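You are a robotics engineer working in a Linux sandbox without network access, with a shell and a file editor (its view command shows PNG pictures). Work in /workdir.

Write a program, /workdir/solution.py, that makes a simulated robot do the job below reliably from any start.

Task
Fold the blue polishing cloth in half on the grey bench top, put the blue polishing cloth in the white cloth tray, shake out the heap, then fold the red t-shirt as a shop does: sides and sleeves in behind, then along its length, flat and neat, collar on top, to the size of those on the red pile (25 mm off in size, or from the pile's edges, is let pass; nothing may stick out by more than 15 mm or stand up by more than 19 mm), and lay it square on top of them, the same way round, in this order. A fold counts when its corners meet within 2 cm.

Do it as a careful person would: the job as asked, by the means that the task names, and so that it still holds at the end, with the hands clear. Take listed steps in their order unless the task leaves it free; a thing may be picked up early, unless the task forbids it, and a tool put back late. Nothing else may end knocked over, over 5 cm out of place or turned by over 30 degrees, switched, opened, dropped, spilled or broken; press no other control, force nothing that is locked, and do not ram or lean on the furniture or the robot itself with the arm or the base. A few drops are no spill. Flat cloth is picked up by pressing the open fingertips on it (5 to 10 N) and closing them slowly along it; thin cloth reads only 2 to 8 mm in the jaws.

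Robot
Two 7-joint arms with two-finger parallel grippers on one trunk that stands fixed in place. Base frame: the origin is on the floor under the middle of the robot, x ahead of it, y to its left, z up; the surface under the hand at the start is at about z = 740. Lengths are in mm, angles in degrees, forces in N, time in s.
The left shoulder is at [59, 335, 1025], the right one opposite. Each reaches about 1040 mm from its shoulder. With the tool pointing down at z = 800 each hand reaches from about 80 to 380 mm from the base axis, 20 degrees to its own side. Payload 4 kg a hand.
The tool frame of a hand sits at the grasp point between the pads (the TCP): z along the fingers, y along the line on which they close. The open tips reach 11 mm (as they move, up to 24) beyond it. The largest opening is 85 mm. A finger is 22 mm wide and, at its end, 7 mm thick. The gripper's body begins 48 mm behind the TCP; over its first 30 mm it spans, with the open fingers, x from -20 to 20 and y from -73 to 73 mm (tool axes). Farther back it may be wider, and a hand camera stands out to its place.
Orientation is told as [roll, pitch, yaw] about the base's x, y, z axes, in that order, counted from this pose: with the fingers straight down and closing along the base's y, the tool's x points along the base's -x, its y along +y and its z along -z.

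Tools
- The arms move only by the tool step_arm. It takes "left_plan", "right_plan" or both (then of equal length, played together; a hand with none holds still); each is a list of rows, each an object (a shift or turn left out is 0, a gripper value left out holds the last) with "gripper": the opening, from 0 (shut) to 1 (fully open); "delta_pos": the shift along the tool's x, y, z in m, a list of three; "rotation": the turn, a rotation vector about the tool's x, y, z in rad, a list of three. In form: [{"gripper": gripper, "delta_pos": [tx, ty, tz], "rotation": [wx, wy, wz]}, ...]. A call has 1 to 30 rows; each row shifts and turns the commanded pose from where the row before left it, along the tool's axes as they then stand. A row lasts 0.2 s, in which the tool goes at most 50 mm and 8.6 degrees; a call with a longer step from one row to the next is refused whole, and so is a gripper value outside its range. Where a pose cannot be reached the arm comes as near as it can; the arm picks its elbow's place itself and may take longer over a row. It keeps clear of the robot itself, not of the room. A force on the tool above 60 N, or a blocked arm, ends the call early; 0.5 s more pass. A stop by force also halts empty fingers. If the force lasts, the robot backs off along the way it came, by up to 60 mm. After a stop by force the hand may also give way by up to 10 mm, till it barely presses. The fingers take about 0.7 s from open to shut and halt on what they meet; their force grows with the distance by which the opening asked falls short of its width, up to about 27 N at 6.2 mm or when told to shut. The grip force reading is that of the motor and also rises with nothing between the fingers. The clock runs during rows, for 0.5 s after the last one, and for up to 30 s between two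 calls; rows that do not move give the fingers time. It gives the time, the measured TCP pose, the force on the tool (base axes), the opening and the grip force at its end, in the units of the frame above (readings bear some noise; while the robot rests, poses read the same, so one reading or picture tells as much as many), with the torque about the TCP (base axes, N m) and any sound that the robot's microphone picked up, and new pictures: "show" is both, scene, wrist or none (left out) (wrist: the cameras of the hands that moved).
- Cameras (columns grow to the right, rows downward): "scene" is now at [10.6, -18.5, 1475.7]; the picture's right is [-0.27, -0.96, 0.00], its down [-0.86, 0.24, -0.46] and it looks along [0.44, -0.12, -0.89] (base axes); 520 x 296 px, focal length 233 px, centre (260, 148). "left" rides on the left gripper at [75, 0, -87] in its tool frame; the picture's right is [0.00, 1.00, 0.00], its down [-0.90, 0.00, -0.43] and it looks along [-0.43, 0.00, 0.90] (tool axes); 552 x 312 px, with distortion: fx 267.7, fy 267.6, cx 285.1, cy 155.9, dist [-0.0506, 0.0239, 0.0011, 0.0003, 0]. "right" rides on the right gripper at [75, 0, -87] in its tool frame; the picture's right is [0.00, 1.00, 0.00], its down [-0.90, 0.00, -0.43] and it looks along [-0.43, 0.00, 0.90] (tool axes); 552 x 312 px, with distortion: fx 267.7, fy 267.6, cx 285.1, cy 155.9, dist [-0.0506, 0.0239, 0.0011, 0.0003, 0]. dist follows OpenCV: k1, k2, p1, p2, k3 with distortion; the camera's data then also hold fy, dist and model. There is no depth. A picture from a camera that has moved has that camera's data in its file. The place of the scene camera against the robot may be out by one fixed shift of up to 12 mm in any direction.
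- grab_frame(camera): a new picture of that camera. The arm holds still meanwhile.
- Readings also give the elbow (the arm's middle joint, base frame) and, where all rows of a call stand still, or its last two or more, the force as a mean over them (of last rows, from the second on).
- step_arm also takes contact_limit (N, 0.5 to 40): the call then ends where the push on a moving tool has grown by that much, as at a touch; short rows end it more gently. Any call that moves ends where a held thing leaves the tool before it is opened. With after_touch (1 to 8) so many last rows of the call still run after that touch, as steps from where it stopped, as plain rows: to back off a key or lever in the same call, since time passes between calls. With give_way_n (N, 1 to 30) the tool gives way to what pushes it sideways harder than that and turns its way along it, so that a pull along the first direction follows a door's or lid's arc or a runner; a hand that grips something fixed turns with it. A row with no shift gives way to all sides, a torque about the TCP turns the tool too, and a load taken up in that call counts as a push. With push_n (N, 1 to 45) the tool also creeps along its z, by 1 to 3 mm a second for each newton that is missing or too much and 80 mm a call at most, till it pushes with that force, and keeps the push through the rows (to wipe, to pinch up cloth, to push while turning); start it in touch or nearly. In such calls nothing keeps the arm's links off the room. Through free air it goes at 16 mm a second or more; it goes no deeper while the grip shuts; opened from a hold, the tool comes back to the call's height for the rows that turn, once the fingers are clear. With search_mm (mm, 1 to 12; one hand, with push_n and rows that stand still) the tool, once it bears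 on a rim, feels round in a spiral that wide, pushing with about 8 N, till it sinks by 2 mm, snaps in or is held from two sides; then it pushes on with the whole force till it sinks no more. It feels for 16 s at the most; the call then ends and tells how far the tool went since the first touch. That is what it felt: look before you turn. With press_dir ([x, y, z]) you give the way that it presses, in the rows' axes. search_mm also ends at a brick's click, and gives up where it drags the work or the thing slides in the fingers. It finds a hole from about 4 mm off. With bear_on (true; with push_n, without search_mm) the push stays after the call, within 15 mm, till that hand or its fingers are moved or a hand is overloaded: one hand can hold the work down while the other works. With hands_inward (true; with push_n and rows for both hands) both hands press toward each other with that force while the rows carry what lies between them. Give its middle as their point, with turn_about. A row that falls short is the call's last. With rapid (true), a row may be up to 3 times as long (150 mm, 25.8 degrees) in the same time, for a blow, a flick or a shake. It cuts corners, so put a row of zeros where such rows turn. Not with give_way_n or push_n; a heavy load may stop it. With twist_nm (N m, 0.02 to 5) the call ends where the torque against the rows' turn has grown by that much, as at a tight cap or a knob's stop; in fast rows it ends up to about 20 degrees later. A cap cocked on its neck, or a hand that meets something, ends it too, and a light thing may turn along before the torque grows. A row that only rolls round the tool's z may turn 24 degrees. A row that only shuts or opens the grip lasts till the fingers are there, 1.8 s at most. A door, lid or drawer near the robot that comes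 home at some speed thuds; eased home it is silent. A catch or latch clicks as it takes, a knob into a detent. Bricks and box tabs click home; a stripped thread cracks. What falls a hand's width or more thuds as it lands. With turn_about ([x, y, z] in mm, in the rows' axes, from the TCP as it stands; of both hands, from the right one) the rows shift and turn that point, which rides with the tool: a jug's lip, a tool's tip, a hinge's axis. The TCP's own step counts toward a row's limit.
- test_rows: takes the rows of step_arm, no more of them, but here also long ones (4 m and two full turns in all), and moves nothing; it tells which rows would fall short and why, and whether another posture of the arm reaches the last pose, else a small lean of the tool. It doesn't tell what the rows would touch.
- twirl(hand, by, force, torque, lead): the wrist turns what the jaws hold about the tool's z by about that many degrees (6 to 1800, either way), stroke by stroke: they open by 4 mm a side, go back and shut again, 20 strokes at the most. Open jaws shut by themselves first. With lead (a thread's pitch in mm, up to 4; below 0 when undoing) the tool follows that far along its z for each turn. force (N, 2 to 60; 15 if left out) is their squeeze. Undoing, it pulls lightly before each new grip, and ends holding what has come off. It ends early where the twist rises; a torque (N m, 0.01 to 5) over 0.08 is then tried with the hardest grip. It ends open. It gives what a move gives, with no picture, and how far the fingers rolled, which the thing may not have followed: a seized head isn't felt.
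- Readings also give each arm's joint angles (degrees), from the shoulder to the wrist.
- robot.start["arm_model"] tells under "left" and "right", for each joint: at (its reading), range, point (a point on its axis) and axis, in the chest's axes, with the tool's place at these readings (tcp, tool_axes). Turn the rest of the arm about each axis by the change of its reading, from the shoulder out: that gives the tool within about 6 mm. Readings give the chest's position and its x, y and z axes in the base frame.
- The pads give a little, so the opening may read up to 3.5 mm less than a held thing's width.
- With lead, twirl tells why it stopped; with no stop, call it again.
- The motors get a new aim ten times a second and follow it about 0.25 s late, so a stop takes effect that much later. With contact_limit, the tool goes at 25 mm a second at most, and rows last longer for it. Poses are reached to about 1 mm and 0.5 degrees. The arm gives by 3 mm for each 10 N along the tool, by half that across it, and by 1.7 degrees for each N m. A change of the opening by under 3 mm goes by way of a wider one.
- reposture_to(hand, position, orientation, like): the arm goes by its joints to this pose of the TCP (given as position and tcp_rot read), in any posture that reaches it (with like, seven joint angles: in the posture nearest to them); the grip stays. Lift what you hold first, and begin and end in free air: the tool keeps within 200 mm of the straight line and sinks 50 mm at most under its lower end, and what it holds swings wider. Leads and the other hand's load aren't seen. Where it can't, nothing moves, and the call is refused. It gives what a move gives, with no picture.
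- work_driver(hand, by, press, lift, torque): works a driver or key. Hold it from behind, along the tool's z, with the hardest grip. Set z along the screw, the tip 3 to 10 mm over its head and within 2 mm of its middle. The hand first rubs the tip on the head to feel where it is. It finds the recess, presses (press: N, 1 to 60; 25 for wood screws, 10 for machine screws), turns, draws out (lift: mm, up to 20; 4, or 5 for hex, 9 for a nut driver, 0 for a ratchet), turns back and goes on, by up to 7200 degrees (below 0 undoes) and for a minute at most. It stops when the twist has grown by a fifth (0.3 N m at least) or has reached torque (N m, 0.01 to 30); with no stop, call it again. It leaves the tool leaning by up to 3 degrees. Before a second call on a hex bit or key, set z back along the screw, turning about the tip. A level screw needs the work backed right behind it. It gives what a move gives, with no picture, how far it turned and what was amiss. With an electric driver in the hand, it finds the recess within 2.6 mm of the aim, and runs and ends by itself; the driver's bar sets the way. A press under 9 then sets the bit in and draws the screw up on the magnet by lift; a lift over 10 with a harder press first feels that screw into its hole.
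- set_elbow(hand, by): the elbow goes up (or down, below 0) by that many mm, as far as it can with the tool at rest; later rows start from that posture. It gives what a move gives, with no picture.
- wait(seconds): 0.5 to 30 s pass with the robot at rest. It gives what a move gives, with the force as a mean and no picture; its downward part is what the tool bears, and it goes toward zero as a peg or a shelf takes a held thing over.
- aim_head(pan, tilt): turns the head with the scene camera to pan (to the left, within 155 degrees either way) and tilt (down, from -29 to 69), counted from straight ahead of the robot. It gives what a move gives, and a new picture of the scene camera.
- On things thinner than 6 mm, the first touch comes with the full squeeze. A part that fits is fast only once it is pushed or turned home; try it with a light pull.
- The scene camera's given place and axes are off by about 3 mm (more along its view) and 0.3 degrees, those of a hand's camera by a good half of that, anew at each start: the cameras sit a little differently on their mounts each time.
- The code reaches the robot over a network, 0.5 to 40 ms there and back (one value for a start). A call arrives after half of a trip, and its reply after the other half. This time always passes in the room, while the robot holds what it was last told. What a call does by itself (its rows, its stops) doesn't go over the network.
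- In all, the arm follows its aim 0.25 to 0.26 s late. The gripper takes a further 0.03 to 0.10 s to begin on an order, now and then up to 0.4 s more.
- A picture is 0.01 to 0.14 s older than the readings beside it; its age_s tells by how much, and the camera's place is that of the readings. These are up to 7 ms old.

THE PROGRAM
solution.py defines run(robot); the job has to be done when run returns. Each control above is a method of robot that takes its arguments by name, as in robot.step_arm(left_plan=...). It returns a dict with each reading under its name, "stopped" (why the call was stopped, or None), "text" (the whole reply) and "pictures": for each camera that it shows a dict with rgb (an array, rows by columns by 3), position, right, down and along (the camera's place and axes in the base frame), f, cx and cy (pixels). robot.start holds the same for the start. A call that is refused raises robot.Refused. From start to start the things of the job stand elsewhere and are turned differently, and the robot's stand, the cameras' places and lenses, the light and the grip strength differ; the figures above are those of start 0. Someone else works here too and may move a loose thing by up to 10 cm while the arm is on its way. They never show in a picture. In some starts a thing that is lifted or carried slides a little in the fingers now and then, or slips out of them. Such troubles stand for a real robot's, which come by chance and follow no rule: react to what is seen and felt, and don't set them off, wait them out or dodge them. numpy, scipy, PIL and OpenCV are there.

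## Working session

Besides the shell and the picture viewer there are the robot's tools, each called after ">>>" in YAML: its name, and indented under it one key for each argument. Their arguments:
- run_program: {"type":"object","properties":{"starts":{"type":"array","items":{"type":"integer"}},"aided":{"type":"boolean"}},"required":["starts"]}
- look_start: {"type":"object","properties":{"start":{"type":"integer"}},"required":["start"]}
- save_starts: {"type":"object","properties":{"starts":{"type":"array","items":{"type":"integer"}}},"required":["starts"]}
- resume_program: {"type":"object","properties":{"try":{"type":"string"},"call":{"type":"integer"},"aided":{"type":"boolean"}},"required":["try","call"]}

Start 0 reads:
t: 0.0
left_position: [462.9, 284.8, 1072.5]
left_tcp_rot: [0.0, 0.0, 0.0]
left_wrist_force: [0.3, 0.1, 0.6]
left_moment: [0.03, 0.0, 0.0]
left_opening: 85.5
left_finger_force: 0.1
left_joint angles: [-11.9, 14.7, -23.8, 85.9, 6.0, 80.7, 167.8]
left_elbow: [161.9, 357.7, 1431.8]
right_position: [374.9, -30.6, 1061.8]
right_tcp_rot: [0.0, 0.0, -0.1]
right_wrist_force: [0.0, 0.5, 0.4]
right_moment: [0.0, 0.03, 0.02]
right_opening: 85.2
right_finger_force: 0.1
right_joint angles: [40.8, 17.4, -3.6, 82.7, 1.1, 79.9, 135.5]
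right_elbow: [159.5, -251.2, 1425.8]
chest position: [-0.3, -0.1, 1024.7]
chest axes: [[1.0, -0.0004, 0.0], [0.0004, 1.0, 0.0], [0.0, 0.0, 1.0]]
head pan, tilt: [-15.5, 62.6]
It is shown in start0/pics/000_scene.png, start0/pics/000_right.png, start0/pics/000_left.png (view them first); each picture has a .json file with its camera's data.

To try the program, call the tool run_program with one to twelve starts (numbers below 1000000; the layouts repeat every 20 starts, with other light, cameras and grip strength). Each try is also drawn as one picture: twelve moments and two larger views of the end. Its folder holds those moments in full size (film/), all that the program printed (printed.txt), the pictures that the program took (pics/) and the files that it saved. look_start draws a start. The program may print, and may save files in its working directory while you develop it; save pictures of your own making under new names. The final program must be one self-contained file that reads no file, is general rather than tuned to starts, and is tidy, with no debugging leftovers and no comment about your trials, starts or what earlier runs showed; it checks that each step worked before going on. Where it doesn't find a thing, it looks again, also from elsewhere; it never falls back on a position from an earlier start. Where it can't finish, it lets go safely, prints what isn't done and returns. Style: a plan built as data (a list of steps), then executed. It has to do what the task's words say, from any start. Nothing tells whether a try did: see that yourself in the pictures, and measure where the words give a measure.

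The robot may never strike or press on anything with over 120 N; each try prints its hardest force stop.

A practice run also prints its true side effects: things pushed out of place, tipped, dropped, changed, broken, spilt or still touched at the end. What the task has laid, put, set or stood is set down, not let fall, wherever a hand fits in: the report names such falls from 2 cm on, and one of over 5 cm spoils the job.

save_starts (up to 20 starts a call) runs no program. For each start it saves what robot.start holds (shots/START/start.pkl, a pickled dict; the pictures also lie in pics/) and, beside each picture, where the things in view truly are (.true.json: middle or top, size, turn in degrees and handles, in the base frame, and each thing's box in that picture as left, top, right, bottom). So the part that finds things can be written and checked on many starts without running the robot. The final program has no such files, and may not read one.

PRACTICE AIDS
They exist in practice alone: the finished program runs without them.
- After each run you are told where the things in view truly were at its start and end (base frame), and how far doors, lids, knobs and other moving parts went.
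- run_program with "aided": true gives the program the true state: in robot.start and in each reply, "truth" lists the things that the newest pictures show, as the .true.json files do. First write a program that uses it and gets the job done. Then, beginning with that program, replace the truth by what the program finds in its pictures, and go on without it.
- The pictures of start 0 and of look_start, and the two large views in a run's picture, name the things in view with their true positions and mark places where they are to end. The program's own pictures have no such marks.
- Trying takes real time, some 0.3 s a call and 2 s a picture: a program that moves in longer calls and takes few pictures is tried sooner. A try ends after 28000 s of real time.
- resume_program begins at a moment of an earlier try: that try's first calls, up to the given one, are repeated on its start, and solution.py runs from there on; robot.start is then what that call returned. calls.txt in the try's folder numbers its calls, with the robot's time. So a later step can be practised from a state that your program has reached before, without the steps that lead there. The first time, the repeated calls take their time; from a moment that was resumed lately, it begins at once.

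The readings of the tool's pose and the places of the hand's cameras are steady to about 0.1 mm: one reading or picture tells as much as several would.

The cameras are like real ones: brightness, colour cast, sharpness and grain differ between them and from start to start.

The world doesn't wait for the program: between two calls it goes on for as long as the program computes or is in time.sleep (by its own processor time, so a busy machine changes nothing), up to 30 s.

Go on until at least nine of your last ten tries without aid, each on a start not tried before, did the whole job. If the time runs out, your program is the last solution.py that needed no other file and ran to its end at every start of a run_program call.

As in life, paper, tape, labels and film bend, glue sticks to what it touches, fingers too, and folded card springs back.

```bash
cd /workdir && ls -laR . | head -50 && cat start0/pics/*.json && nproc && free -g && python3 -c "import cv2, numpy, scipy; print(cv2.__version__, numpy.__version__, scipy.__version__)"
```

```text
.:
total 16
drwxr-xr-x  4 agent agent 4096 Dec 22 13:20 .
drwxr-xr-x 22 root  root  4096 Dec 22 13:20 ..
drwxr-xr-x  2 agent agent 4096 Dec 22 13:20 pics
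drwxr-xr-x  3 agent agent 4096 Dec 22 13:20 start0

./pics:
total 8
drwxr-xr-x 2 agent agent 4096 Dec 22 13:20 .
drwxr-xr-x 4 agent agent 4096 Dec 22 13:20 ..

./start0:
total 12
drwxr-xr-x 3 agent agent 4096 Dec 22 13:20 .
drwxr-xr-x 4 agent agent 4096 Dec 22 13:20 ..
drwxr-xr-x 2 agent agent 4096 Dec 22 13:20 pics

./start0/pics:
total 612
drwxr-xr-x 2 agent agent   4096 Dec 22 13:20 .
drwxr-xr-x 3 agent agent   4096 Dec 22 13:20 ..
-rw-r--r-- 1 agent agent    270 Jan  1  1970 000_left.json
-rw-r--r-- 1 agent agent 195409 Jan  1  1970 000_left.png
-rw-r--r-- 1 agent agent    271 Jan  1  1970 000_right.json
-rw-r--r-- 1 agent agent 199067 Jan  1  1970 000_right.png
-rw-r--r-- 1 agent agent    196 Jan  1  1970 000_scene.json
-rw-r--r-- 1 agent agent 207403 Jan  1  1970 000_scene.png
{"position": [388.0, 285.1, 1160.0], "right": [0.0003, 1.0, 0.0015], "down": [0.9028, -0.001, 0.4301], "along": [0.4301, 0.0013, -0.9028], "f": 267.7, "cx": 285.1, "cy": 155.9, "fy": 267.6, "dist": [-0.0506, 0.0239, 0.0011, 0.0003, 0], "model": "radial", "age_s": 0.029}{"position": [300.1, -30.4, 1150.0], "right": [0.0009, 1.0, 0.0016], "down": [0.9026, -0.0015, 0.4306], "along": [0.4306, 0.0011, -0.9026], "f": 267.7, "cx": 285.1, "cy": 155.9, "fy": 267.6, "dist": [-0.0506, 0.0239, 0.0011, 0.0003, 0], "model": "radial", "age_s": 0.037}{"position": [10.6, -18.5, 1475.7], "right": [-0.2669, -0.9637, 0.0], "down": [-0.8554, 0.2369, -0.4606], "along": [0.4439, -0.1229, -0.8876], "f": 232.8, "cx": 260.0, "cy": 148.0, "age_s": 0.027}2
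               total        used        free      shared  buff/cache   available
Mem:               3           0           3           0           0           3
Swap:              0           0           0
4.12.0 2.3.5 1.16.1
```

View /workdir/start0/pics/000_scene.png

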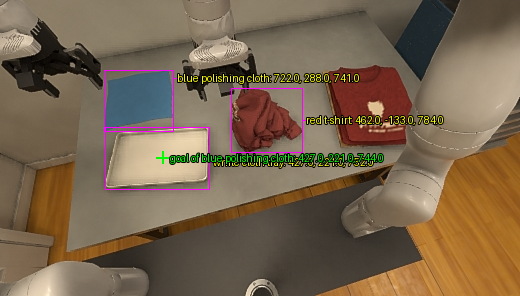

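View /workdir/start0/pics/000_right.png

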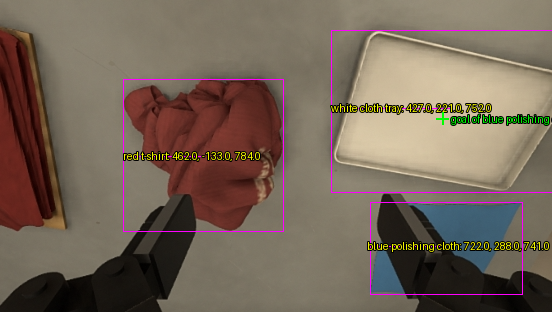

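View /workdir/start0/pics/000_left.png

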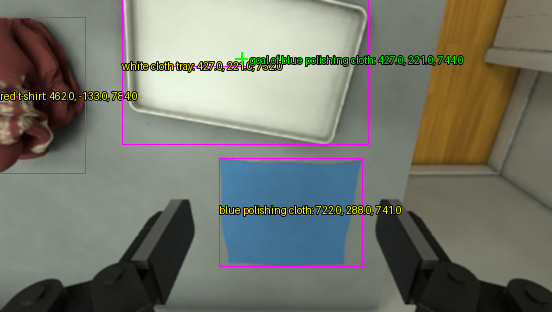

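>>> save_starts:
  starts: [0,1,2,3,4,5,6,7,8,9,10,11,12,13,14,15,16,17,18,19]

```text
shots/0: start.pkl, pics/000_scene.true.json, pics/000_right.true.json, pics/000_left.true.json
shots/1: start.pkl, pics/000_scene.true.json, pics/000_right.true.json, pics/000_left.true.json
shots/2: start.pkl, pics/000_scene.true.json, pics/000_right.true.json, pics/000_left.true.json
shots/3: start.pkl, pics/000_scene.true.json, pics/000_right.true.json, pics/000_left.true.json
shots/4: start.pkl, pics/000_scene.true.json, pics/000_right.true.json, pics/000_left.true.json
shots/5: start.pkl, pics/000_scene.true.json, pics/000_right.true.json, pics/000_left.true.json
shots/6: start.pkl, pics/000_scene.true.json, pics/000_right.true.json, pics/000_left.true.json
shots/7: start.pkl, pics/000_scene.true.json, pics/000_right.true.json, pics/000_left.true.json
shots/8: start.pkl, pics/000_scene.true.json, pics/000_right.true.json, pics/000_left.true.json
shots/9: start.pkl, pics/000_scene.true.json, pics/000_right.true.json, pics/000_left.true.json
shots/10: start.pkl, pics/000_scene.true.json, pics/000_right.true.json, pics/000_left.true.json
shots/11: start.pkl, pics/000_scene.true.json, pics/000_right.true.json, pics/000_left.true.json
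shots/12: start.pkl, pics/000_scene.true.json, pics/000_right.true.json, pics/000_left.true.json
shots/13: start.pkl, pics/000_scene.true.json, pics/000_right.true.json, pics/000_left.true.json
shots/14: start.pkl, pics/000_scene.true.json, pics/000_right.true.json, pics/000_left.true.json
shots/15: start.pkl, pics/000_scene.true.json, pics/000_right.true.json, pics/000_left.true.json
shots/16: start.pkl, pics/000_scene.true.json, pics/000_right.true.json, pics/000_left.true.json
shots/17: start.pkl, pics/000_scene.true.json, pics/000_right.true.json, pics/000_left.true.json
shots/18: start.pkl, pics/000_scene.true.json, pics/000_right.true.json, pics/000_left.true.json
shots/19: start.pkl, pics/000_scene.true.json, pics/000_right.true.json, pics/000_left.true.json
```

>>> look_start:
  start: 1

```text
t: 0.0
left_position: [495.1, 384.8, 1051.7]
left_tcp_rot: [0.0, 0.0, 0.0]
left_wrist_force: [-0.3, -0.8, 0.4]
left_moment: [-0.01, 0.02, -0.02]
left_opening: 85.2
left_finger_force: 0.0
left_joint angles: [15.5, 19.3, 32.6, 84.5, -10.4, 79.3, -162.4]
left_elbow: [199.8, 294.9, 1421.3]
right_position: [446.9, -108.6, 1064.1]
right_tcp_rot: [0.0, 0.0, -0.1]
right_wrist_force: [0.2, 0.5, 0.2]
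right_moment: [0.01, 0.02, 0.0]
right_opening: 85.0
right_finger_force: 0.1
right_joint angles: [12.2, 20.9, -25.8, 79.6, 9.0, 81.5, 142.1]
right_elbow: [205.2, -302.4, 1416.8]
chest position: [0.0, 0.1, 1024.9]
chest axes: [[1.0, -0.0004, 0.0], [0.0004, 1.0, 0.0], [0.0, 0.0, 1.0]]
head pan, tilt: [-14.7, 61.5]
pictures: runs/002_start1/pics/000_scene.png, runs/002_start1/pics/000_right.png, runs/002_start1/pics/000_left.png
```

```bash
cd /workdir && cat shots/0/pics/000_scene.true.json; echo; cat shots/1/pics/000_scene.true.json; echo; python3 -c "
import pickle
d=pickle.load(open('shots/0/start.pkl','rb'))
for k,v in d.items():
    if k=='pictures':
        for c,p in v.items(): print(c,{a:(b if a!='rgb' else b.shape) for a,b in p.items()})
    else: print(k,repr(v))
"
python3 -c "
import cv2,numpy as np
ims=[cv2.imread(f'shots/{i}/pics/000_scene.png') for i in range(20)]
for k in range(2):
    rows=[np.hstack(ims[k*10+r*3:k*10+r*3+3] + [np.zeros_like(ims[0])]*0) for r in range(3)]
    cv2.imwrite(f'pics/m{k}.png',np.vstack(rows))
"; pip list 2>/dev/null
```

```text
{"time_s": 0.0, "things": [{"name": "blue polishing cloth", "centre": [722.0, 288.0, 741.0], "corners": [[589.0, 169.0, 741.0], [842.0, 162.0, 741.0], [846.0, 412.0, 741.0], [594.0, 419.0, 742.0]], "top_z": 743.0, "own_corners": [[594.0, 419.0, 742.0], [589.0, 169.0, 741.0], [842.0, 162.0, 741.0], [846.0, 412.0, 741.0]], "lies_open": 1.0, "box": [104, 70, 173, 131]}, {"name": "grey bench top", "top": [598.0, -165.0, 740.0], "size": [1330.0, 780.0], "yaw": -90.0}, {"name": "white cloth tray", "top": [427.0, 221.0, 744.0], "size": [310.0, 190.0], "yaw": -101.0}, {"name": "red t-shirt", "centre": [462.0, -133.0, 784.0], "corners": [[396.0, -278.0, 747.0], [570.0, -204.0, 750.0], [525.0, -57.0, 801.0], [372.0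, -62.0, 743.0]], "top_z": 884.0, "own_corners": [[368.0, -140.0, 743.0], [472.0, -114.0, 742.0], [381.0, -258.0, 752.0], [393.0, -73.0, 741.0]], "lies_open": 0.12, "neck": [571.0, -164.0, 744.0], "box": [231, 88, 302, 152]}, {"name": "white cloth tray", "centre": [427.0, 221.0, 752.0], "size": [320.0, 200.0, 25.0], "yaw": -101.0, "tilt": 0, "foot_top_z": [740.0, 765.0], "box": [105, 127, 209, 189]}]}
{"time_s": 0.0, "things": [{"name": "blue polishing cloth", "centre": [722.0, 288.0, 741.0], "corners": [[589.0, 169.0, 741.0], [842.0, 162.0, 741.0], [846.0, 412.0, 741.0], [594.0, 419.0, 742.0]], "top_z": 743.0, "own_corners": [[594.0, 419.0, 742.0], [589.0, 169.0, 741.0], [842.0, 162.0, 741.0], [846.0, 412.0, 741.0]], "lies_open": 1.0, "box": [107, 73, 174, 132]}, {"name": "white cloth tray", "top": [368.0, 218.0, 744.0], "size": [310.0, 190.0], "yaw": -76.0}, {"name": "red t-shirt", "centre": [462.0, -133.0, 784.0], "corners": [[396.0, -278.0, 747.0], [570.0, -204.0, 750.0], [525.0, -57.0, 801.0], [372.0, -62.0, 743.0]], "top_z": 884.0, "own_corners": [[368.0, -140.0, 743.0], [472.0, -114.0, 742.0], [381.0, -258.0, 752.0], [393.0, -73.0, 741.0]], "lies_open": 0.12, "neck": [571.0, -164.0, 744.0], "box": [231, 91, 300, 154]}, {"name": "white cloth tray", "centre": [368.0, 218.0, 752.0], "size": [320.0, 200.0, 25.0], "yaw": -76.0, "tilt": 0, "foot_top_z": [740.0, 765.0], "box": [108, 131, 219, 222]}]}
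stopped None
text 't: 0.0\nleft_position: [462.9, 284.8, 1072.5]\nleft_tcp_rot: [0.0, 0.0, 0.0]\nleft_wrist_force: [0.3, 0.1, 0.6]\nleft_moment: [0.03, 0.0, 0.0]\nleft_opening: 85.5\nleft_finger_force: 0.1\nleft_joint angles: [-11.9, 14.7, -23.8, 85.9, 6.0, 80.7, 167.8]\nleft_elbow: [161.9, 357.7, 1431.8]\nright_position: [374.9, -30.6, 1061.8]\nright_tcp_rot: [0.0, 0.0, -0.1]\nright_wrist_force: [0.0, 0.5, 0.4]\nright_moment: [0.0, 0.03, 0.02]\nright_opening: 85.2\nright_finger_force: 0.1\nright_joint angles: [40.8, 17.4, -3.6, 82.7, 1.1, 79.9, 135.5]\nright_elbow: [159.5, -251.2, 1425.8]\nchest position: [-0.3, -0.1, 1024.7]\nchest axes: [[1.0, -0.0004, 0.0], [0.0004, 1.0, 0.0], [0.0, 0.0, 1.0]]\nhead pan, tilt: [-15.5, 62.6]'
t 0.0
left_position [462.9, 284.8, 1072.5]
left_tcp_rot [0.0, 0.0, 0.0]
left_wrist_force [0.3, 0.1, 0.6]
left_moment [0.03, 0.0, 0.0]
left_opening 85.5
left_finger_force 0.1
left_joint angles [-11.9, 14.7, -23.8, 85.9, 6.0, 80.7, 167.8]
left_elbow [161.9, 357.7, 1431.8]
right_position [374.9, -30.6, 1061.8]
right_tcp_rot [0.0, 0.0, -0.1]
right_wrist_force [0.0, 0.5, 0.4]
right_moment [0.0, 0.03, 0.02]
right_opening 85.2
right_finger_force 0.1
right_joint angles [40.8, 17.4, -3.6, 82.7, 1.1, 79.9, 135.5]
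right_elbow [159.5, -251.2, 1425.8]
chest position [-0.3, -0.1, 1024.7]
chest axes [[1.0, -0.0004, 0.0], [0.0004, 1.0, 0.0], [0.0, 0.0, 1.0]]
head pan, tilt [-15.5, 62.6]
scene {'position': array([  10.6,  -18.5, 1475.7]), 'right': array([-0.2669, -0.9637,  0.    ]), 'down': array([-0.8554,  0.2369, -0.4606]), 'along': array([ 0.4439, -0.1229, -0.8876]), 'f': 232.8, 'cx': 260.0, 'cy': 148.0, 'age_s': 0.027, 'rgb': (296, 520, 3)}
right {'position': array([ 300.1,  -30.4, 1150. ]), 'right': array([9.0e-04, 1.0e+00, 1.6e-03]), 'down': array([ 0.9026, -0.0015,  0.4306]), 'along': array([ 0.4306,  0.0011, -0.9026]), 'f': 267.7, 'cx': 285.1, 'cy': 155.9, 'fy': 267.6, 'dist': array([-0.0506,  0.0239,  0.0011,  0.0003,  0.    ]), 'model': 'radial', 'age_s': 0.037, 'rgb': (312, 552, 3)}
left {'position': array([ 388. ,  285.1, 1160. ]), 'right': array([3.0e-04, 1.0e+00, 1.5e-03]), 'down': array([ 0.9028, -0.001 ,  0.4301]), 'along': array([ 0.4301,  0.0013, -0.9028]), 'f': 267.7, 'cx': 285.1, 'cy': 155.9, 'fy': 267.6, 'dist': array([-0.0506,  0.0239,  0.0011,  0.0003,  0.    ]), 'model': 'radial', 'age_s': 0.029, 'rgb': (312, 552, 3)}
arm_model {'left': {'at': [-11.89, 14.7, -23.84, 85.9, 5.97, 80.66, 167.8], 'range': [[-175.0, 175.0], [-126.0, 126.0], [-175.0, 175.0], [2.0, 145.0], [-175.0, 175.0], [-117.0, 117.0], [-175.0, 175.0]], 'point': [[60.0, 330.0, -128.4], [58.9, 335.3, 0.0], [109.8, 352.5, 203.5], [160.8, 357.3, 407.6], [360.6, 307.5, 374.5], [462.7, 285.2, 357.3], [462.7, 285.0, 189.8]], 'axis': [[0.0, 0.0, -1.0], [-0.2061, 0.9785, 0.0], [0.2483, 0.0523, 0.9673], [0.1941, 0.9756, -0.1026], [0.9644, -0.209, -0.1623], [0.2118, 0.9773, 0.0], [0.0, 0.0, -1.0]], 'slides': [False, False, False, False, False, False, False], 'tcp': [462.7, 285.0, 47.8], 'tool_axes': [[-1.0, 0.0004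, 0.0], [0.0004, 1.0, 0.0], [0.0, 0.0, -1.0]]}, 'right': {'at': [40.8, 17.43, -3.61, 82.69, 1.1, 79.89, 135.54], 'range': [[-175.0, 175.0], [-126.0, 126.0], [-175.0, 175.0], [2.0, 145.0], [-175.0, 175.0], [-117.0, 117.0], [-175.0, 175.0]], 'point': [[60.0, -330.0, -128.4], [63.5, -334.1, 0.0], [115.4, -297.7, 200.7], [158.6, -252.0, 401.6], [300.7, -103.7, 365.2], [375.1, -30.6, 346.6], [375.0, -30.4, 179.2]], 'axis': [[0.0, 0.0, 1.0], [-0.6534, 0.757, 0.0], [-0.2268, -0.1957, -0.9541], [-0.6976, 0.7163, 0.0189], [-0.703, -0.6893, 0.1752], [-0.7001, 0.714, 0.0], [-0.0002, -0.0002, 1.0]], 'slides': [False, False, False, False, False, False, False], 'tcp': [375.0, -30.4, 37.1], 'tool_axes': [[-1.0, 0.0005, -0.0002], [0.0005, 1.0, 0.0002], [0.0002, 0.0002, -1.0]]}}
```

View /workdir/pics/m0.png

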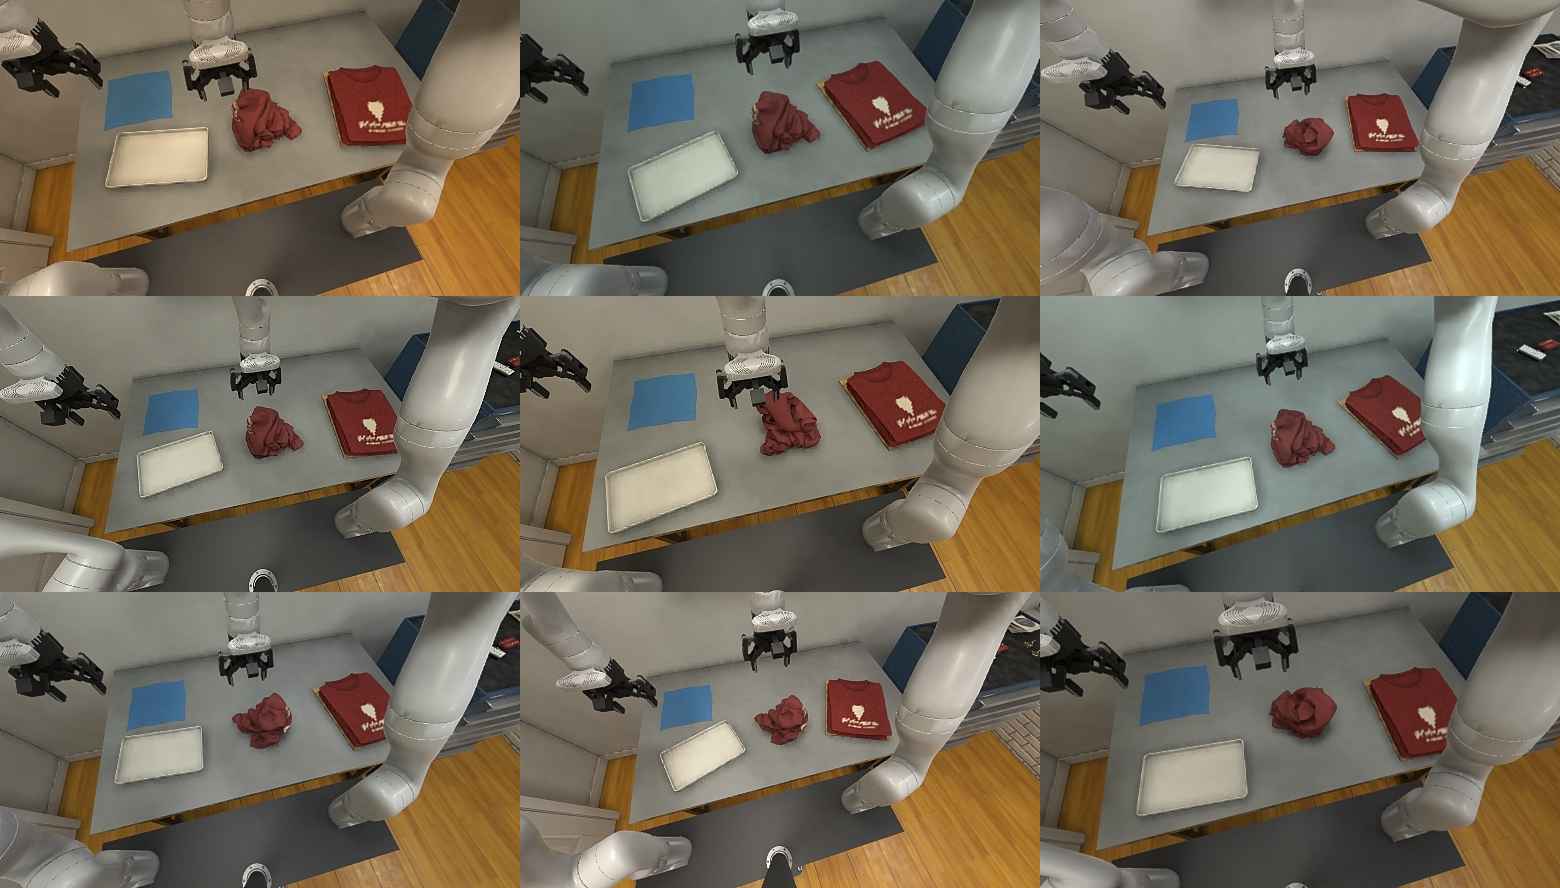

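View /workdir/pics/m1.png

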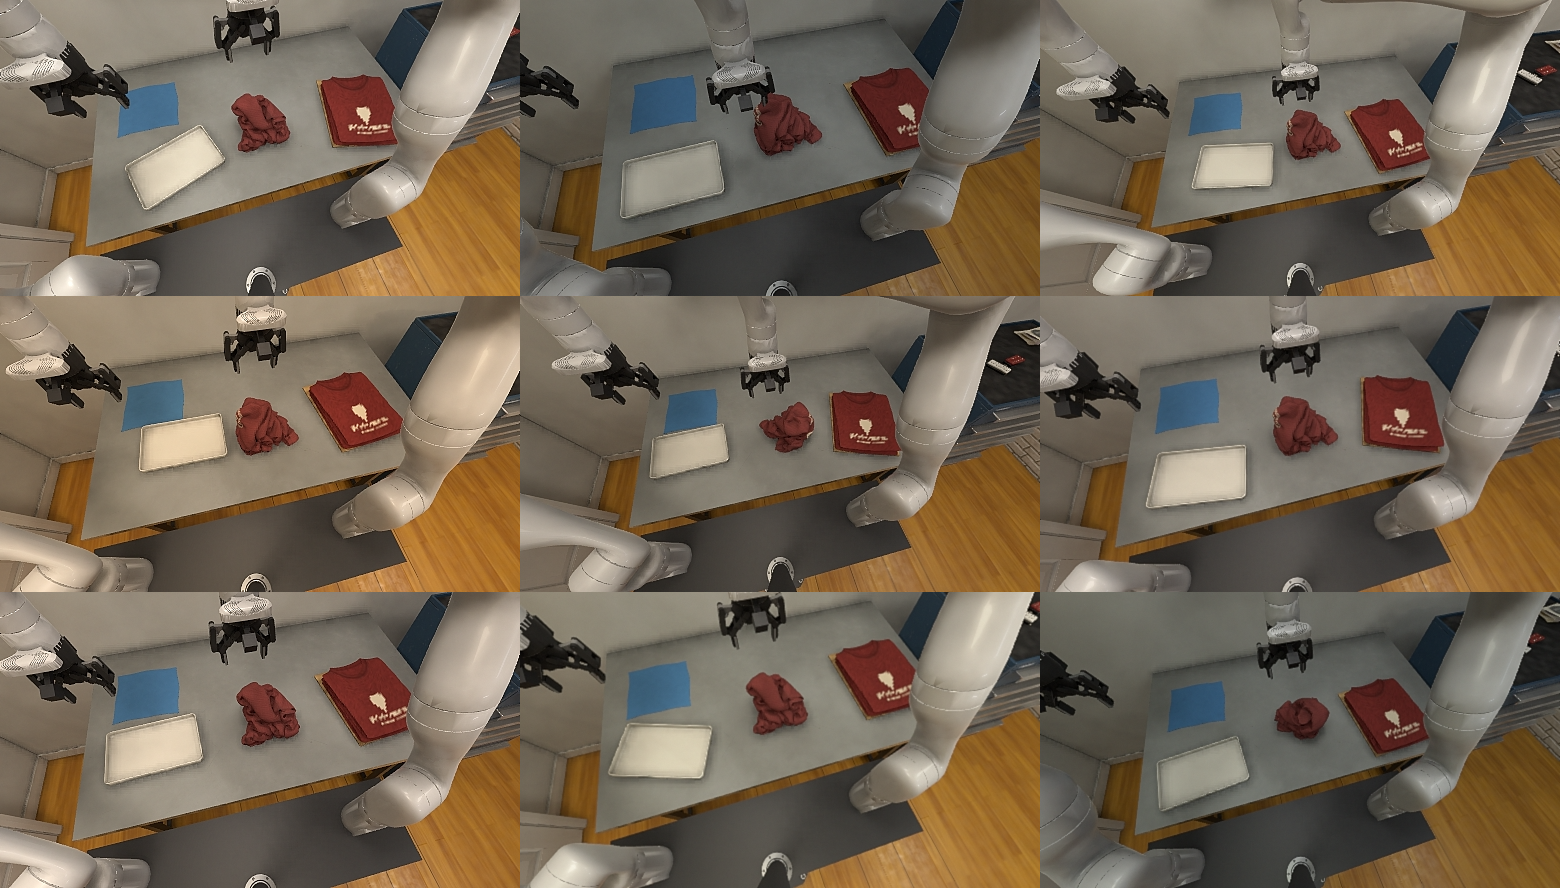

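```bash
mkdir -p /workdir/dev && cd /workdir && cat > dev/base0.py <<'EOF'
import time
import numpy as np
import cv2
from scipy.spatial.transform import Rotation as Rot

DOWN = np.diag([-1.0, 1.0, -1.0])
HANDS = ("left", "right")

def rpy(r=0, p=0, y=0):
    return Rot.from_euler("xyz", [r, p, y], degrees=True).as_matrix() @ DOWN

class Arms:
    def __init__(self, robot):
        self.robot = robot
        self.last = robot.start
        self.t0 = time.time()
        self.n = 0
        self.grip = {h: min(1.0, self.last[h + "_opening"] / 85) for h in HANDS}
    def pos(self, h): return np.array(self.last[h + "_position"], float)
    def rot(self, h): return rpy(*self.last[h + "_tcp_rot"])
    def log(self, tag):
        r = self.last
        self.n += 1
        print(f"[{self.n} {time.time()-self.t0:.0f}s t={r['t']}] {tag} stop={r['stopped']}", *[f"\n    {h} {r[h+'_position']} {r[h+'_tcp_rot']} F{r[h+'_wrist_force']} o{r[h+'_opening']} j{r[h+'_joint angles']}" for h in HANDS])
    def move(self, speed=45, turn=8, rows=1, tag="", **kw):
        goals = {h: kw.pop(h) for h in HANDS if h in kw}
        n = rows
        seg = {}
        for h, (p, R, g) in goals.items():
            p0, R0 = self.pos(h), self.rot(h)
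            p = p0 if p is None else np.array(p, float)
            R = R0 if R is None else R
            w = Rot.from_matrix(R0.T @ R).as_rotvec()
            n = max(n, int(np.ceil(np.linalg.norm(p - p0) / speed)), int(np.ceil(np.degrees(np.linalg.norm(w)) / turn)))
            seg[h] = (p - p0, R0, w, self.grip[h], self.grip[h] if g is None else g)
        plans = {}
        for h, (d, R0, w, g0, g1) in seg.items():
            plans[h] = [{"gripper": float(g0 + (g1 - g0) * (i + 1) / n), "delta_pos": list((R0 @ Rot.from_rotvec(w * i / n).as_matrix()).T @ d / n / 1000), "rotation": list(w / n)} for i in range(n)]
            self.grip[h] = g1
        for i in range(0, n, 30):
            self.last = self.robot.step_arm(**{h + "_plan": plans[h][i:i + 30] for h in plans}, **kw)
            self.log(tag + f" rows={min(30,n-i)}")
            if self.last["stopped"]: break
        return self.last
EOF
cat dev/base0.py > solution.py; cat >> solution.py <<'EOF'

def run(robot):
    import os
    print(os.getcwd(), os.cpu_count())
    a = Arms(robot)
    a.move(left=([400, 450, 1100], rpy(), None), right=([480, -600, 1050], rpy(0, 25, 0), None), show="both")
    print(a.last["text"])
    a.move(right=([480, -500, 950], rpy(0, 25, 0), None), show="wrist")
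    a.move(right=([480, -140, 1000], rpy(0, 25, 0), None), show="wrist")
    a.move(right=([480, -120, 930], rpy(0, 0, 0), None))
    a.move(right=([480, -120, 820], rpy(0, 0, 0), None), speed=20)
    a.move(right=(None, None, 0), rows=5)
    a.move(right=([520, -150, 1450], rpy(0, -90, 0), None))
    r = robot.aim_head(pan=-15, tilt=35)
    print(r["text"], r.get("truth"))
    r = robot.wait(seconds=2)
    print(r["text"])
    print(time.time() - a.t0)
EOF
```

```text
(no output)
```

>>> run_program:
  starts: [0]
  aided: true

```text
start 0: the program ran to its end; ended at 20 s after 9 calls; force stops 0; side effects: sl tee is still touched; picture: runs/003_start0/film.png
truly, at the start (base frame, mm): blue polishing cloth middle [722.0, 288.0, 741.0], its own corners [[594.0, 419.0, 742.0], [589.0, 169.0, 741.0], [842.0, 162.0, 741.0], [846.0, 412.0, 741.0]], 100% lying open; grey bench top top [598.0, -165.0, 740.0], turned -90.0 degrees; white cloth tray top [427.0, 221.0, 744.0], turned -101.0 degrees; red t-shirt middle [462.0, -133.0, 784.0], its own corners (two of the hem, then the upper outer ends) [[368.0, -140.0, 743.0], [472.0, -114.0, 742.0], [381.0, -258.0, 752.0], [393.0, -73.0, 741.0]], the middle of its top edge [571.0, -164.0, 744.0], 12% lying open; white cloth tray middle [427.0, 221.0, 752.0], turned -101.0 degrees
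truly, at the end (base frame, mm): blue polishing cloth middle [722.0, 288.0, 741.0], its own corners [[594.0, 419.0, 742.0], [589.0, 169.0, 741.0], [842.0, 162.0, 741.0], [846.0, 412.0, 741.0]], 100% lying open; grey bench top top [598.0, -165.0, 740.0], turned -90.0 degrees; white cloth tray top [427.0, 221.0, 744.0], turned -101.0 degrees; red t-shirt middle [571.0, -138.0, 1304.0], its own corners (two of the hem, then the upper outer ends) [[522.0, -179.0, 1157.0], [570.0, -138.0, 1268.0], [663.0, -200.0, 1205.0], [540.0, -61.0, 1060.0]], the middle of its top edge [606.0, -79.0, 1167.0], 8% lying open; white cloth tray middle [427.0, 221.0, 752.0], turned -101.0 degrees
37.1, 1097.8]
left_tcp_rot: [0.0, 0.0, -0.1]
left_wrist_force: [0.4, -0.7, -0.2]
left_moment: [-0.01, -0.03, 0.0]
left_opening: 85.5
left_finger_force: 0.0
left_joint angles: [-72.4, 20.6, -76.8, 88.1, 20.1, 87.1, 175.4]
left_elbow: [92.4, 471.6, 1422.5]
right_position: [521.4, -149.5, 1452.0]
right_tcp_rot: [-7.7, -89.6, 7.8]
right_wrist_force: [0.3, -0.1, -1.4]
right_moment: [-0.03, 0.08, -0.02]
right_opening: 8.5
right_finger_force: 26.5
right_joint angles: [-35.4, -24.0, -49.7, 96.5, 39.5, 17.4, 123.4]
right_elbow: [-86.5, -235.7, 1406.2]
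chest position: [-0.3, -0.1, 1024.7]
chest axes: [[1.0, 0.0, 0.0], [0.0, 1.0, 0.0], [0.0, 0.0, 1.0]]
head pan, tilt: [-14.9, 35.1] [{'name': 'blue polishing cloth', 'centre': [722.0, 288.0, 741.0], 'corners': [[589.0, 169.0, 741.0], [842.0, 162.0, 741.0], [846.0, 412.0, 741.0], [594.0, 419.0, 742.0]], 'top_z': 743.0, 'own_corners': [[594.0, 419.0, 742.0], [589.0, 169.0, 741.0], [842.0, 162.0, 741.0], [846.0, 412.0, 741.0]], 'lies_open': 1.0}, {'name': 'grey bench top', 'top': [598.0, -165.0, 740.0], 'size': [1330.0, 780.0], 'yaw': -90.0}, {'name': 'white cloth tray', 'top': [427.0, 221.0, 744.0], 'size': [310.0, 190.0], 'yaw': -101.0}, {'name': 'red t-shirt', 'centre': [570.0, -138.0, 1304.0], 'corners': [[587.0, -230.0, 1303.0], [696.0, -202.0, 1221.0], [545.0, -47.0, 1091.0], [467.0, -111.0, 1152.0]], 'top_z': 1516.0, 'own_corners': [[523.0, -179.0, 1158.0], [569.0, -138.0, 1268.0], [662.0, -200.0, 1204.0], [536.0, -60.0, 1061.0]], 'lies_open': 0.08, 'neck': [604.0, -79.0, 1166.0]}, {'name': 'white cloth tray', 'centre': [427.0, 221.0, 752.0], 'size': [320.0, 200.0, 25.0], 'yaw': -101.0, 'tilt': 0, 'foot_top_z': [740.0, 765.0]}]
t: 20.2
left_position: [406.0, 437.1, 1097.8]
left_tcp_rot: [0.0, 0.0, 0.0]
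left_wrist_force: [-0.4, -0.9, 0.4]
left_mean force: [0.05, -0.01, -0.06]
left_moment: [-0.01, 0.0, 0.01]
left_opening: 85.5
left_finger_force: 0.2
left_joint angles: [-72.4, 20.6, -76.8, 88.1, 20.1, 87.1, 175.4]
left_elbow: [92.4, 471.6, 1422.5]
right_position: [521.3, -149.5, 1452.0]
right_tcp_rot: [-8.5, -89.6, 8.5]
right_wrist_force: [0.2, 0.2, -1.7]
right_mean force: [0.02, -0.06, -1.35]
right_moment: [-0.02, 0.07, 0.0]
right_opening: 8.5
right_finger_force: 27.0
right_joint angles: [-35.4, -24.0, -49.7, 96.5, 39.5, 17.4, 123.4]
right_elbow: [-86.5, -235.7, 1406.2]
chest position: [-0.3, -0.1, 1024.7]
chest axes: [[1.0, 0.0, 0.0], [0.0, 1.0, 0.0], [0.0, 0.0, 1.0]]
head pan, tilt: [-14.9, 35.1]
76.36773133277893
```

```bash
cd /workdir; ls -R runs/003_start0; head -c 5000 runs/003_start0/printed.txt; cat runs/003_start0/calls.txt | cut -c1-200
```

```text
runs/003_start0:
calls.txt
film
film.png
pics
printed.txt
solution.py

runs/003_start0/film:
00_0s.png
01_0s.png
02_3s.png
03_3s.png
04_10s.png
05_10s.png
06_16s.png
07_16s.png
08_18s.png
09_18s.png
10_20s.png
11_20s.png

runs/003_start0/pics:
000_left.json
000_left.png
000_right.json
000_right.png
000_scene.json
000_scene.png
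001_left.json
001_left.png
001_right.json
001_right.png
001_scene.json
001_scene.png
002_right.json
002_right.png
003_right.json
003_right.png
010_scene.json
010_scene.png
/workdir/runs/003_start0 2
[1 3s t=3.4]  rows=13 stop=None 
    left [405.9, 437.2, 1097.8] [0.0, 0.0, -0.1] F[0.4, -1.1, -0.7] o85.5 j[-72.5, 20.6, -76.9, 88.1, 20.1, 87.1, 175.4] 
    right [467.9, -536.1, 1051.2] [-0.1, 21.8, -0.1] F[-0.1, -0.8, -0.8] o85.2 j[-46.2, 49.3, -66.1, 57.1, 42.5, 117.2, 175.2]
t: 3.4
left_position: [405.9, 437.2, 1097.8]
left_tcp_rot: [0.0, 0.0, -0.1]
left_wrist_force: [0.4, -1.1, -0.7]
left_moment: [0.0, 0.01, -0.01]
left_opening: 85.5
left_finger_force: 0.0
left_joint angles: [-72.5, 20.6, -76.9, 88.1, 20.1, 87.1, 175.4]
left_elbow: [92.4, 471.6, 1422.5]
right_position: [467.9, -536.1, 1051.2]
right_tcp_rot: [-0.1, 21.8, -0.1]
right_wrist_force: [-0.1, -0.8, -0.8]
right_moment: [0.02, 0.02, -0.01]
right_opening: 85.2
right_finger_force: 0.0
right_joint angles: [-46.2, 49.3, -66.1, 57.1, 42.5, 117.2, 175.2]
right_elbow: [271.6, -564.5, 1303.2]
right hand out of reach, approached as far as the arm can: row 12 (row 12: joint 6, 7 at its end (1 is at the shoulder); short by 21.0 mm and 1.0 degrees)
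left joints allow a turn about the tool's z of: [40.0, -360.0]
right joints allow a turn about the tool's z of: [360.0, 0.0]
chest position: [-0.3, -0.1, 1024.7]
chest axes: [[1.0, 0.0, 0.0], [0.0, 1.0, 0.0], [0.0, 0.0, 1.0]]
head pan, tilt: [-15.5, 62.6]
[2 4s t=4.7]  rows=3 stop=None 
    left [405.8, 437.2, 1097.8] [0.0, 0.0, 0.0] F[0.2, 0.4, -0.4] o85.5 j[-72.4, 20.6, -76.8, 88.1, 20.1, 87.1, 175.4] 
    right [480.8, -499.0, 949.0] [0.1, 25.2, 0.0] F[-0.6, -0.2, -0.1] o85.2 j[-42.7, 56.1, -62.6, 66.4, 42.3, 107.3, 167.1]
[3 6s t=7.0]  rows=9 stop=None 
    left [405.9, 437.1, 1097.8] [0.0, 0.0, -0.1] F[-0.1, -0.9, 0.6] o85.5 j[-72.4, 20.6, -76.8, 88.1, 20.1, 87.1, 175.4] 
    right [480.2, -138.9, 999.4] [-0.2, 25.3, 0.0] F[0.5, -0.4, 0.3] o85.2 j[-4.5, 54.0, -63.3, 59.0, 27.8, 107.1, 131.8]
[4 6s t=8.3]  rows=4 stop=None 
    left [405.9, 437.1, 1097.8] [0.0, 0.0, 0.0] F[0.6, -0.8, 0.6] o85.5 j[-72.3, 20.7, -76.8, 88.1, 20.1, 87.2, 175.4] 
    right [480.2, -120.2, 931.1] [0.1, -0.1, 0.2] F[0.6, -0.2, -0.6] o85.2 j[-9.3, 43.0, -63.0, 90.6, 39.9, 71.4, 119.4]
[5 12s t=10.1]  rows=6 stop=None 
    left [405.9, 437.2, 1097.8] [0.0, 0.0, 0.0] F[0.7, 0.2, 0.5] o85.5 j[-72.4, 20.6, -76.8, 88.1, 20.1, 87.1, 175.4] 
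    right [480.6, -121.2, 819.1] [-0.1, -0.1, -0.1] F[-0.1, 0.0, 1.7] o85.2 j[-6.1, 51.6, -55.7, 98.5, 49.8, 58.1, 111.7]
[6 32s t=12.8]  rows=5 stop=None 
    left [405.9, 437.2, 1097.8] [0.0, 0.0, 0.0] F[0.7, -0.3, 0.0] o85.5 j[-72.4, 20.6, -76.8, 88.1, 20.1, 87.1, 175.4] 
    right [480.2, -121.5, 820.1] [0.0, -0.3, -0.1] F[0.8, 0.3, 2.0] o8.5 j[-6.1, 51.3, -55.7, 98.7, 49.8, 58.0, 111.5]
[7 57s t=16.3]  rows=15 stop=None 
    left [405.9, 437.1, 1097.8] [0.0, 0.0, -0.1] F[1.0, 0.5, 0.5] o85.5 j[-72.4, 20.6, -76.8, 88.1, 20.1, 87.1, 175.4] 
    right [521.1, -149.0, 1453.1] [-9.4, -89.6, 9.5] F[-1.7, -0.1, -1.7] o8.5 j[-35.3, -23.9, -49.7, 96.4, 39.5, 17.4, 123.5]
t: 17.6
left_position: [406.0, 437.1, 1097.8]
left_tcp_rot: [0.0, 0.0, -0.1]
left_wrist_force: [0.4, -0.7, -0.2]
left_moment: [-0.01, -0.03, 0.0]
left_opening: 85.5
left_finger_force: 0.0
left_joint angles: [-72.4, 20.6, -76.8, 88.1, 20.1, 87.1, 175.4]
left_elbow: [92.4, 471.6, 1422.5]
right_position: [521.4, -149.5, 1452.0]
right_tcp_rot: [-7.7, -89.6, 7.8]
right_wrist_force: [0.3, -0.1, -1.4]
right_moment: [-0.03, 0.08, -0.02]
right_opening: 8.5
right_finger_force: 26.5
right_joint angles: [-35.4, -24.0, -49.7, 96.5, 39.5, 17.4, 123.4]
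right_elbow: [-86.5, -235.7, 1406.2]
chest position: [-0.3, -0.1, 1024.7]
chest axes: [[1.0, 0.0, 0.0], [0.0, 1.0, 0.0], [0.0, 0.0, 1.0]]
head pan, tilt: [-14.9, 35.1] [{'name': 'blue polishing cloth', 'centre': [722.0, 288.0, 741.0], 'corners': [[589.0, 169.0, 741.0], [842.0, 162.0, 741.0], [846.0, 412.0, 741.0], [594.0, 419.0, 742.0]], 'top_z': 743.0, 'own_corners': [[594.0, 419.0, 742.0], [589.0, 169.0, 741.0], [842.0, 162.0, 741.0], [846.0, 412.0, 741.0]], 'lies_open': 1.0}, {'name': 'grey bench top', 'top': [598.0, -165.0, 740.0], 'size': [1330.0, 780.0], 'yaw': -90.0}, {'name': 'white cloth tray', 'top': [427.0, 221.0, 744.0], 'size': [310.0, 190.0], 'yaw': -101.0}, {'name': 'red t-shirt', 'centre': [570.0, -138.0, 1304.0], 'corners': [[587.0, -230.0, 1303.0], [696.0, -202.0, 1221.0], [545.0, -47.0, 1091.0], [467.0, -111.0, 1152.0]], 'top_z': 1516.0, 'own_corners': [[523.0, -179.0, 1158.0], [569.0, -138.0, 1268.0], [662.0, -200.0, 1204.0], [536.0, -60.0, 1061.0]], 'lies_open': 0.08, 'neck': [604.0, -79.0, 1166.0]}, {'name': 'white cloth tray', 'centre': [427.0, 221.0, 752.0], 'size': [320.0, 200.0, 25.0], 'yaw': -101.0, 'tilt': 0, 'foot_top_z': [740.0, 765.0]}]
t: 20.2
left_position: [406.0, 437.1, 1097.8]
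left_tcp_rot: [0.0, 0.0, 0.0]
left_wrist_force: [-0.4, -0.9, 0.4]
left_mean force: [0.05, -0.01, -0.06]
left_moment: [-0.01, 0.0, 0.01]
left_opening: 85.5
left_finger_force: 0.2
left_joint angles: [-72.4, 20.6, -76.8, 88.1, 20.1, 87.1, 175.4]
left_elbow: [92.4, 471.6, 141 3.4 s step_arm
2 4.7 s step_arm
3 7.0 s step_arm
4 8.3 s step_arm
5 10.1 s step_arm
6 12.8 s step_arm
7 16.3 s step_arm
8 17.6 s aim_head
9 20.2 s wait
```

View /workdir/runs/003_start0/film.png

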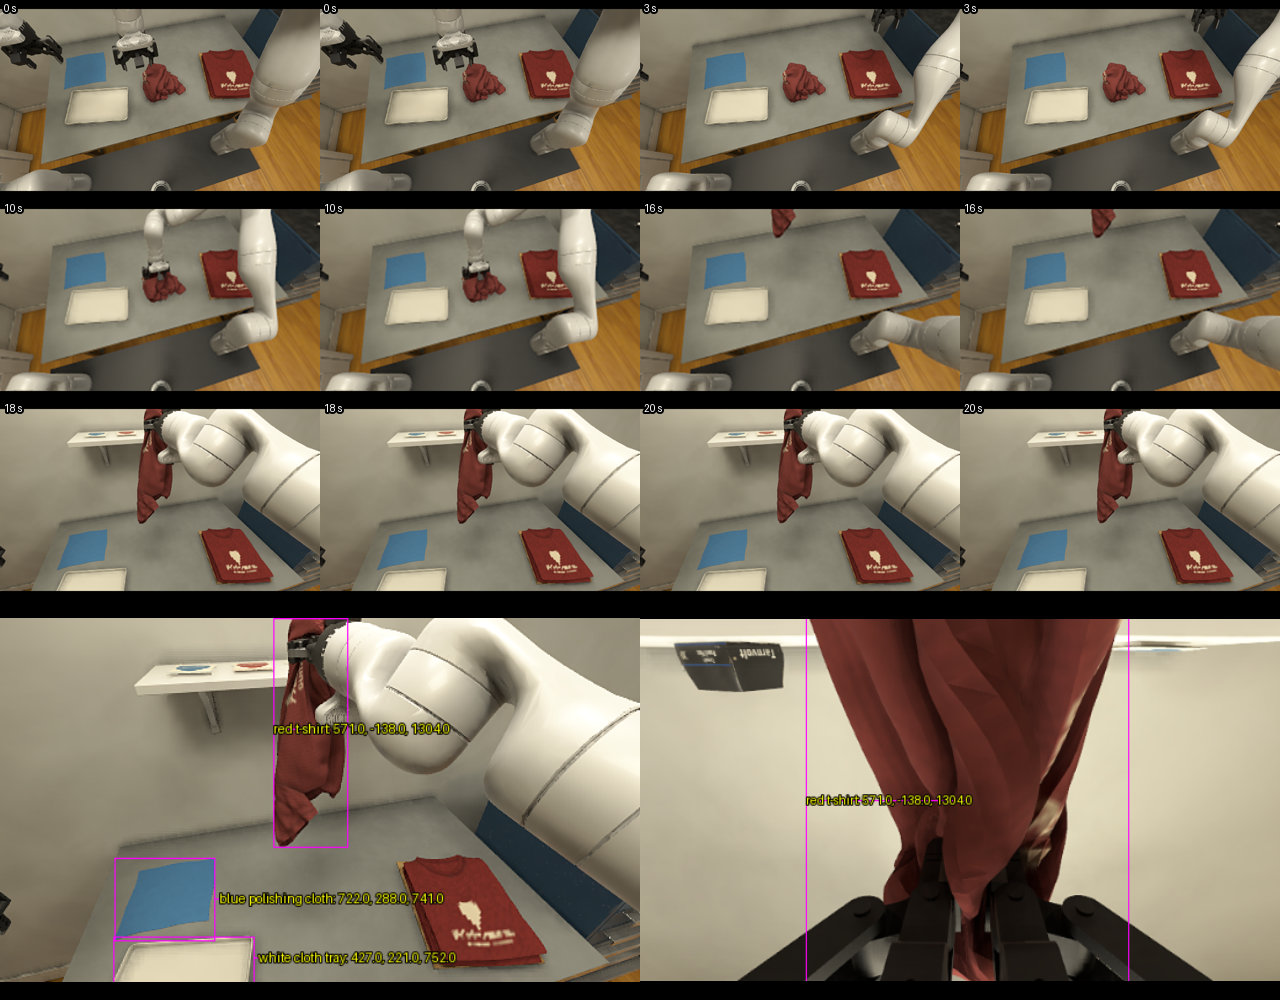

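```bash
cd /workdir && cat > dev/mont.py <<'EOF'
import sys, cv2, numpy as np, os
def mont(files, out, cols=2, scale=1.0):
    ims=[]
    for f in files:
        im=cv2.imread(f) if isinstance(f,str) else f
        im=cv2.resize(im,None,fx=scale,fy=scale,interpolation=cv2.INTER_CUBIC if scale>1 else cv2.INTER_AREA)
        if isinstance(f,str): cv2.putText(im,os.path.basename(f)[:-4],(3,12),0,0.45,(0,255,255),1)
        ims.append(im)
    H=max(i.shape[0] for i in ims); W=max(i.shape[1] for i in ims)
    rows=(len(ims)+cols-1)//cols
    o=np.zeros((rows*H,cols*W,3),np.uint8)
    for k,i in enumerate(ims): o[k//cols*H:k//cols*H+i.shape[0],k%cols*W:k%cols*W+i.shape[1]]=i
    cv2.imwrite(out,o)
if __name__=="__main__":
    mont(sys.argv[3:],'/workdir/pics/m.png',int(sys.argv[1]),float(sys.argv[2]))
EOF
cd runs/003_start0/pics; python3 /workdir/dev/mont.py 2 1.5 001_right.png 002_right.png 003_right.png 001_scene.png
```

```text
(no output)
```

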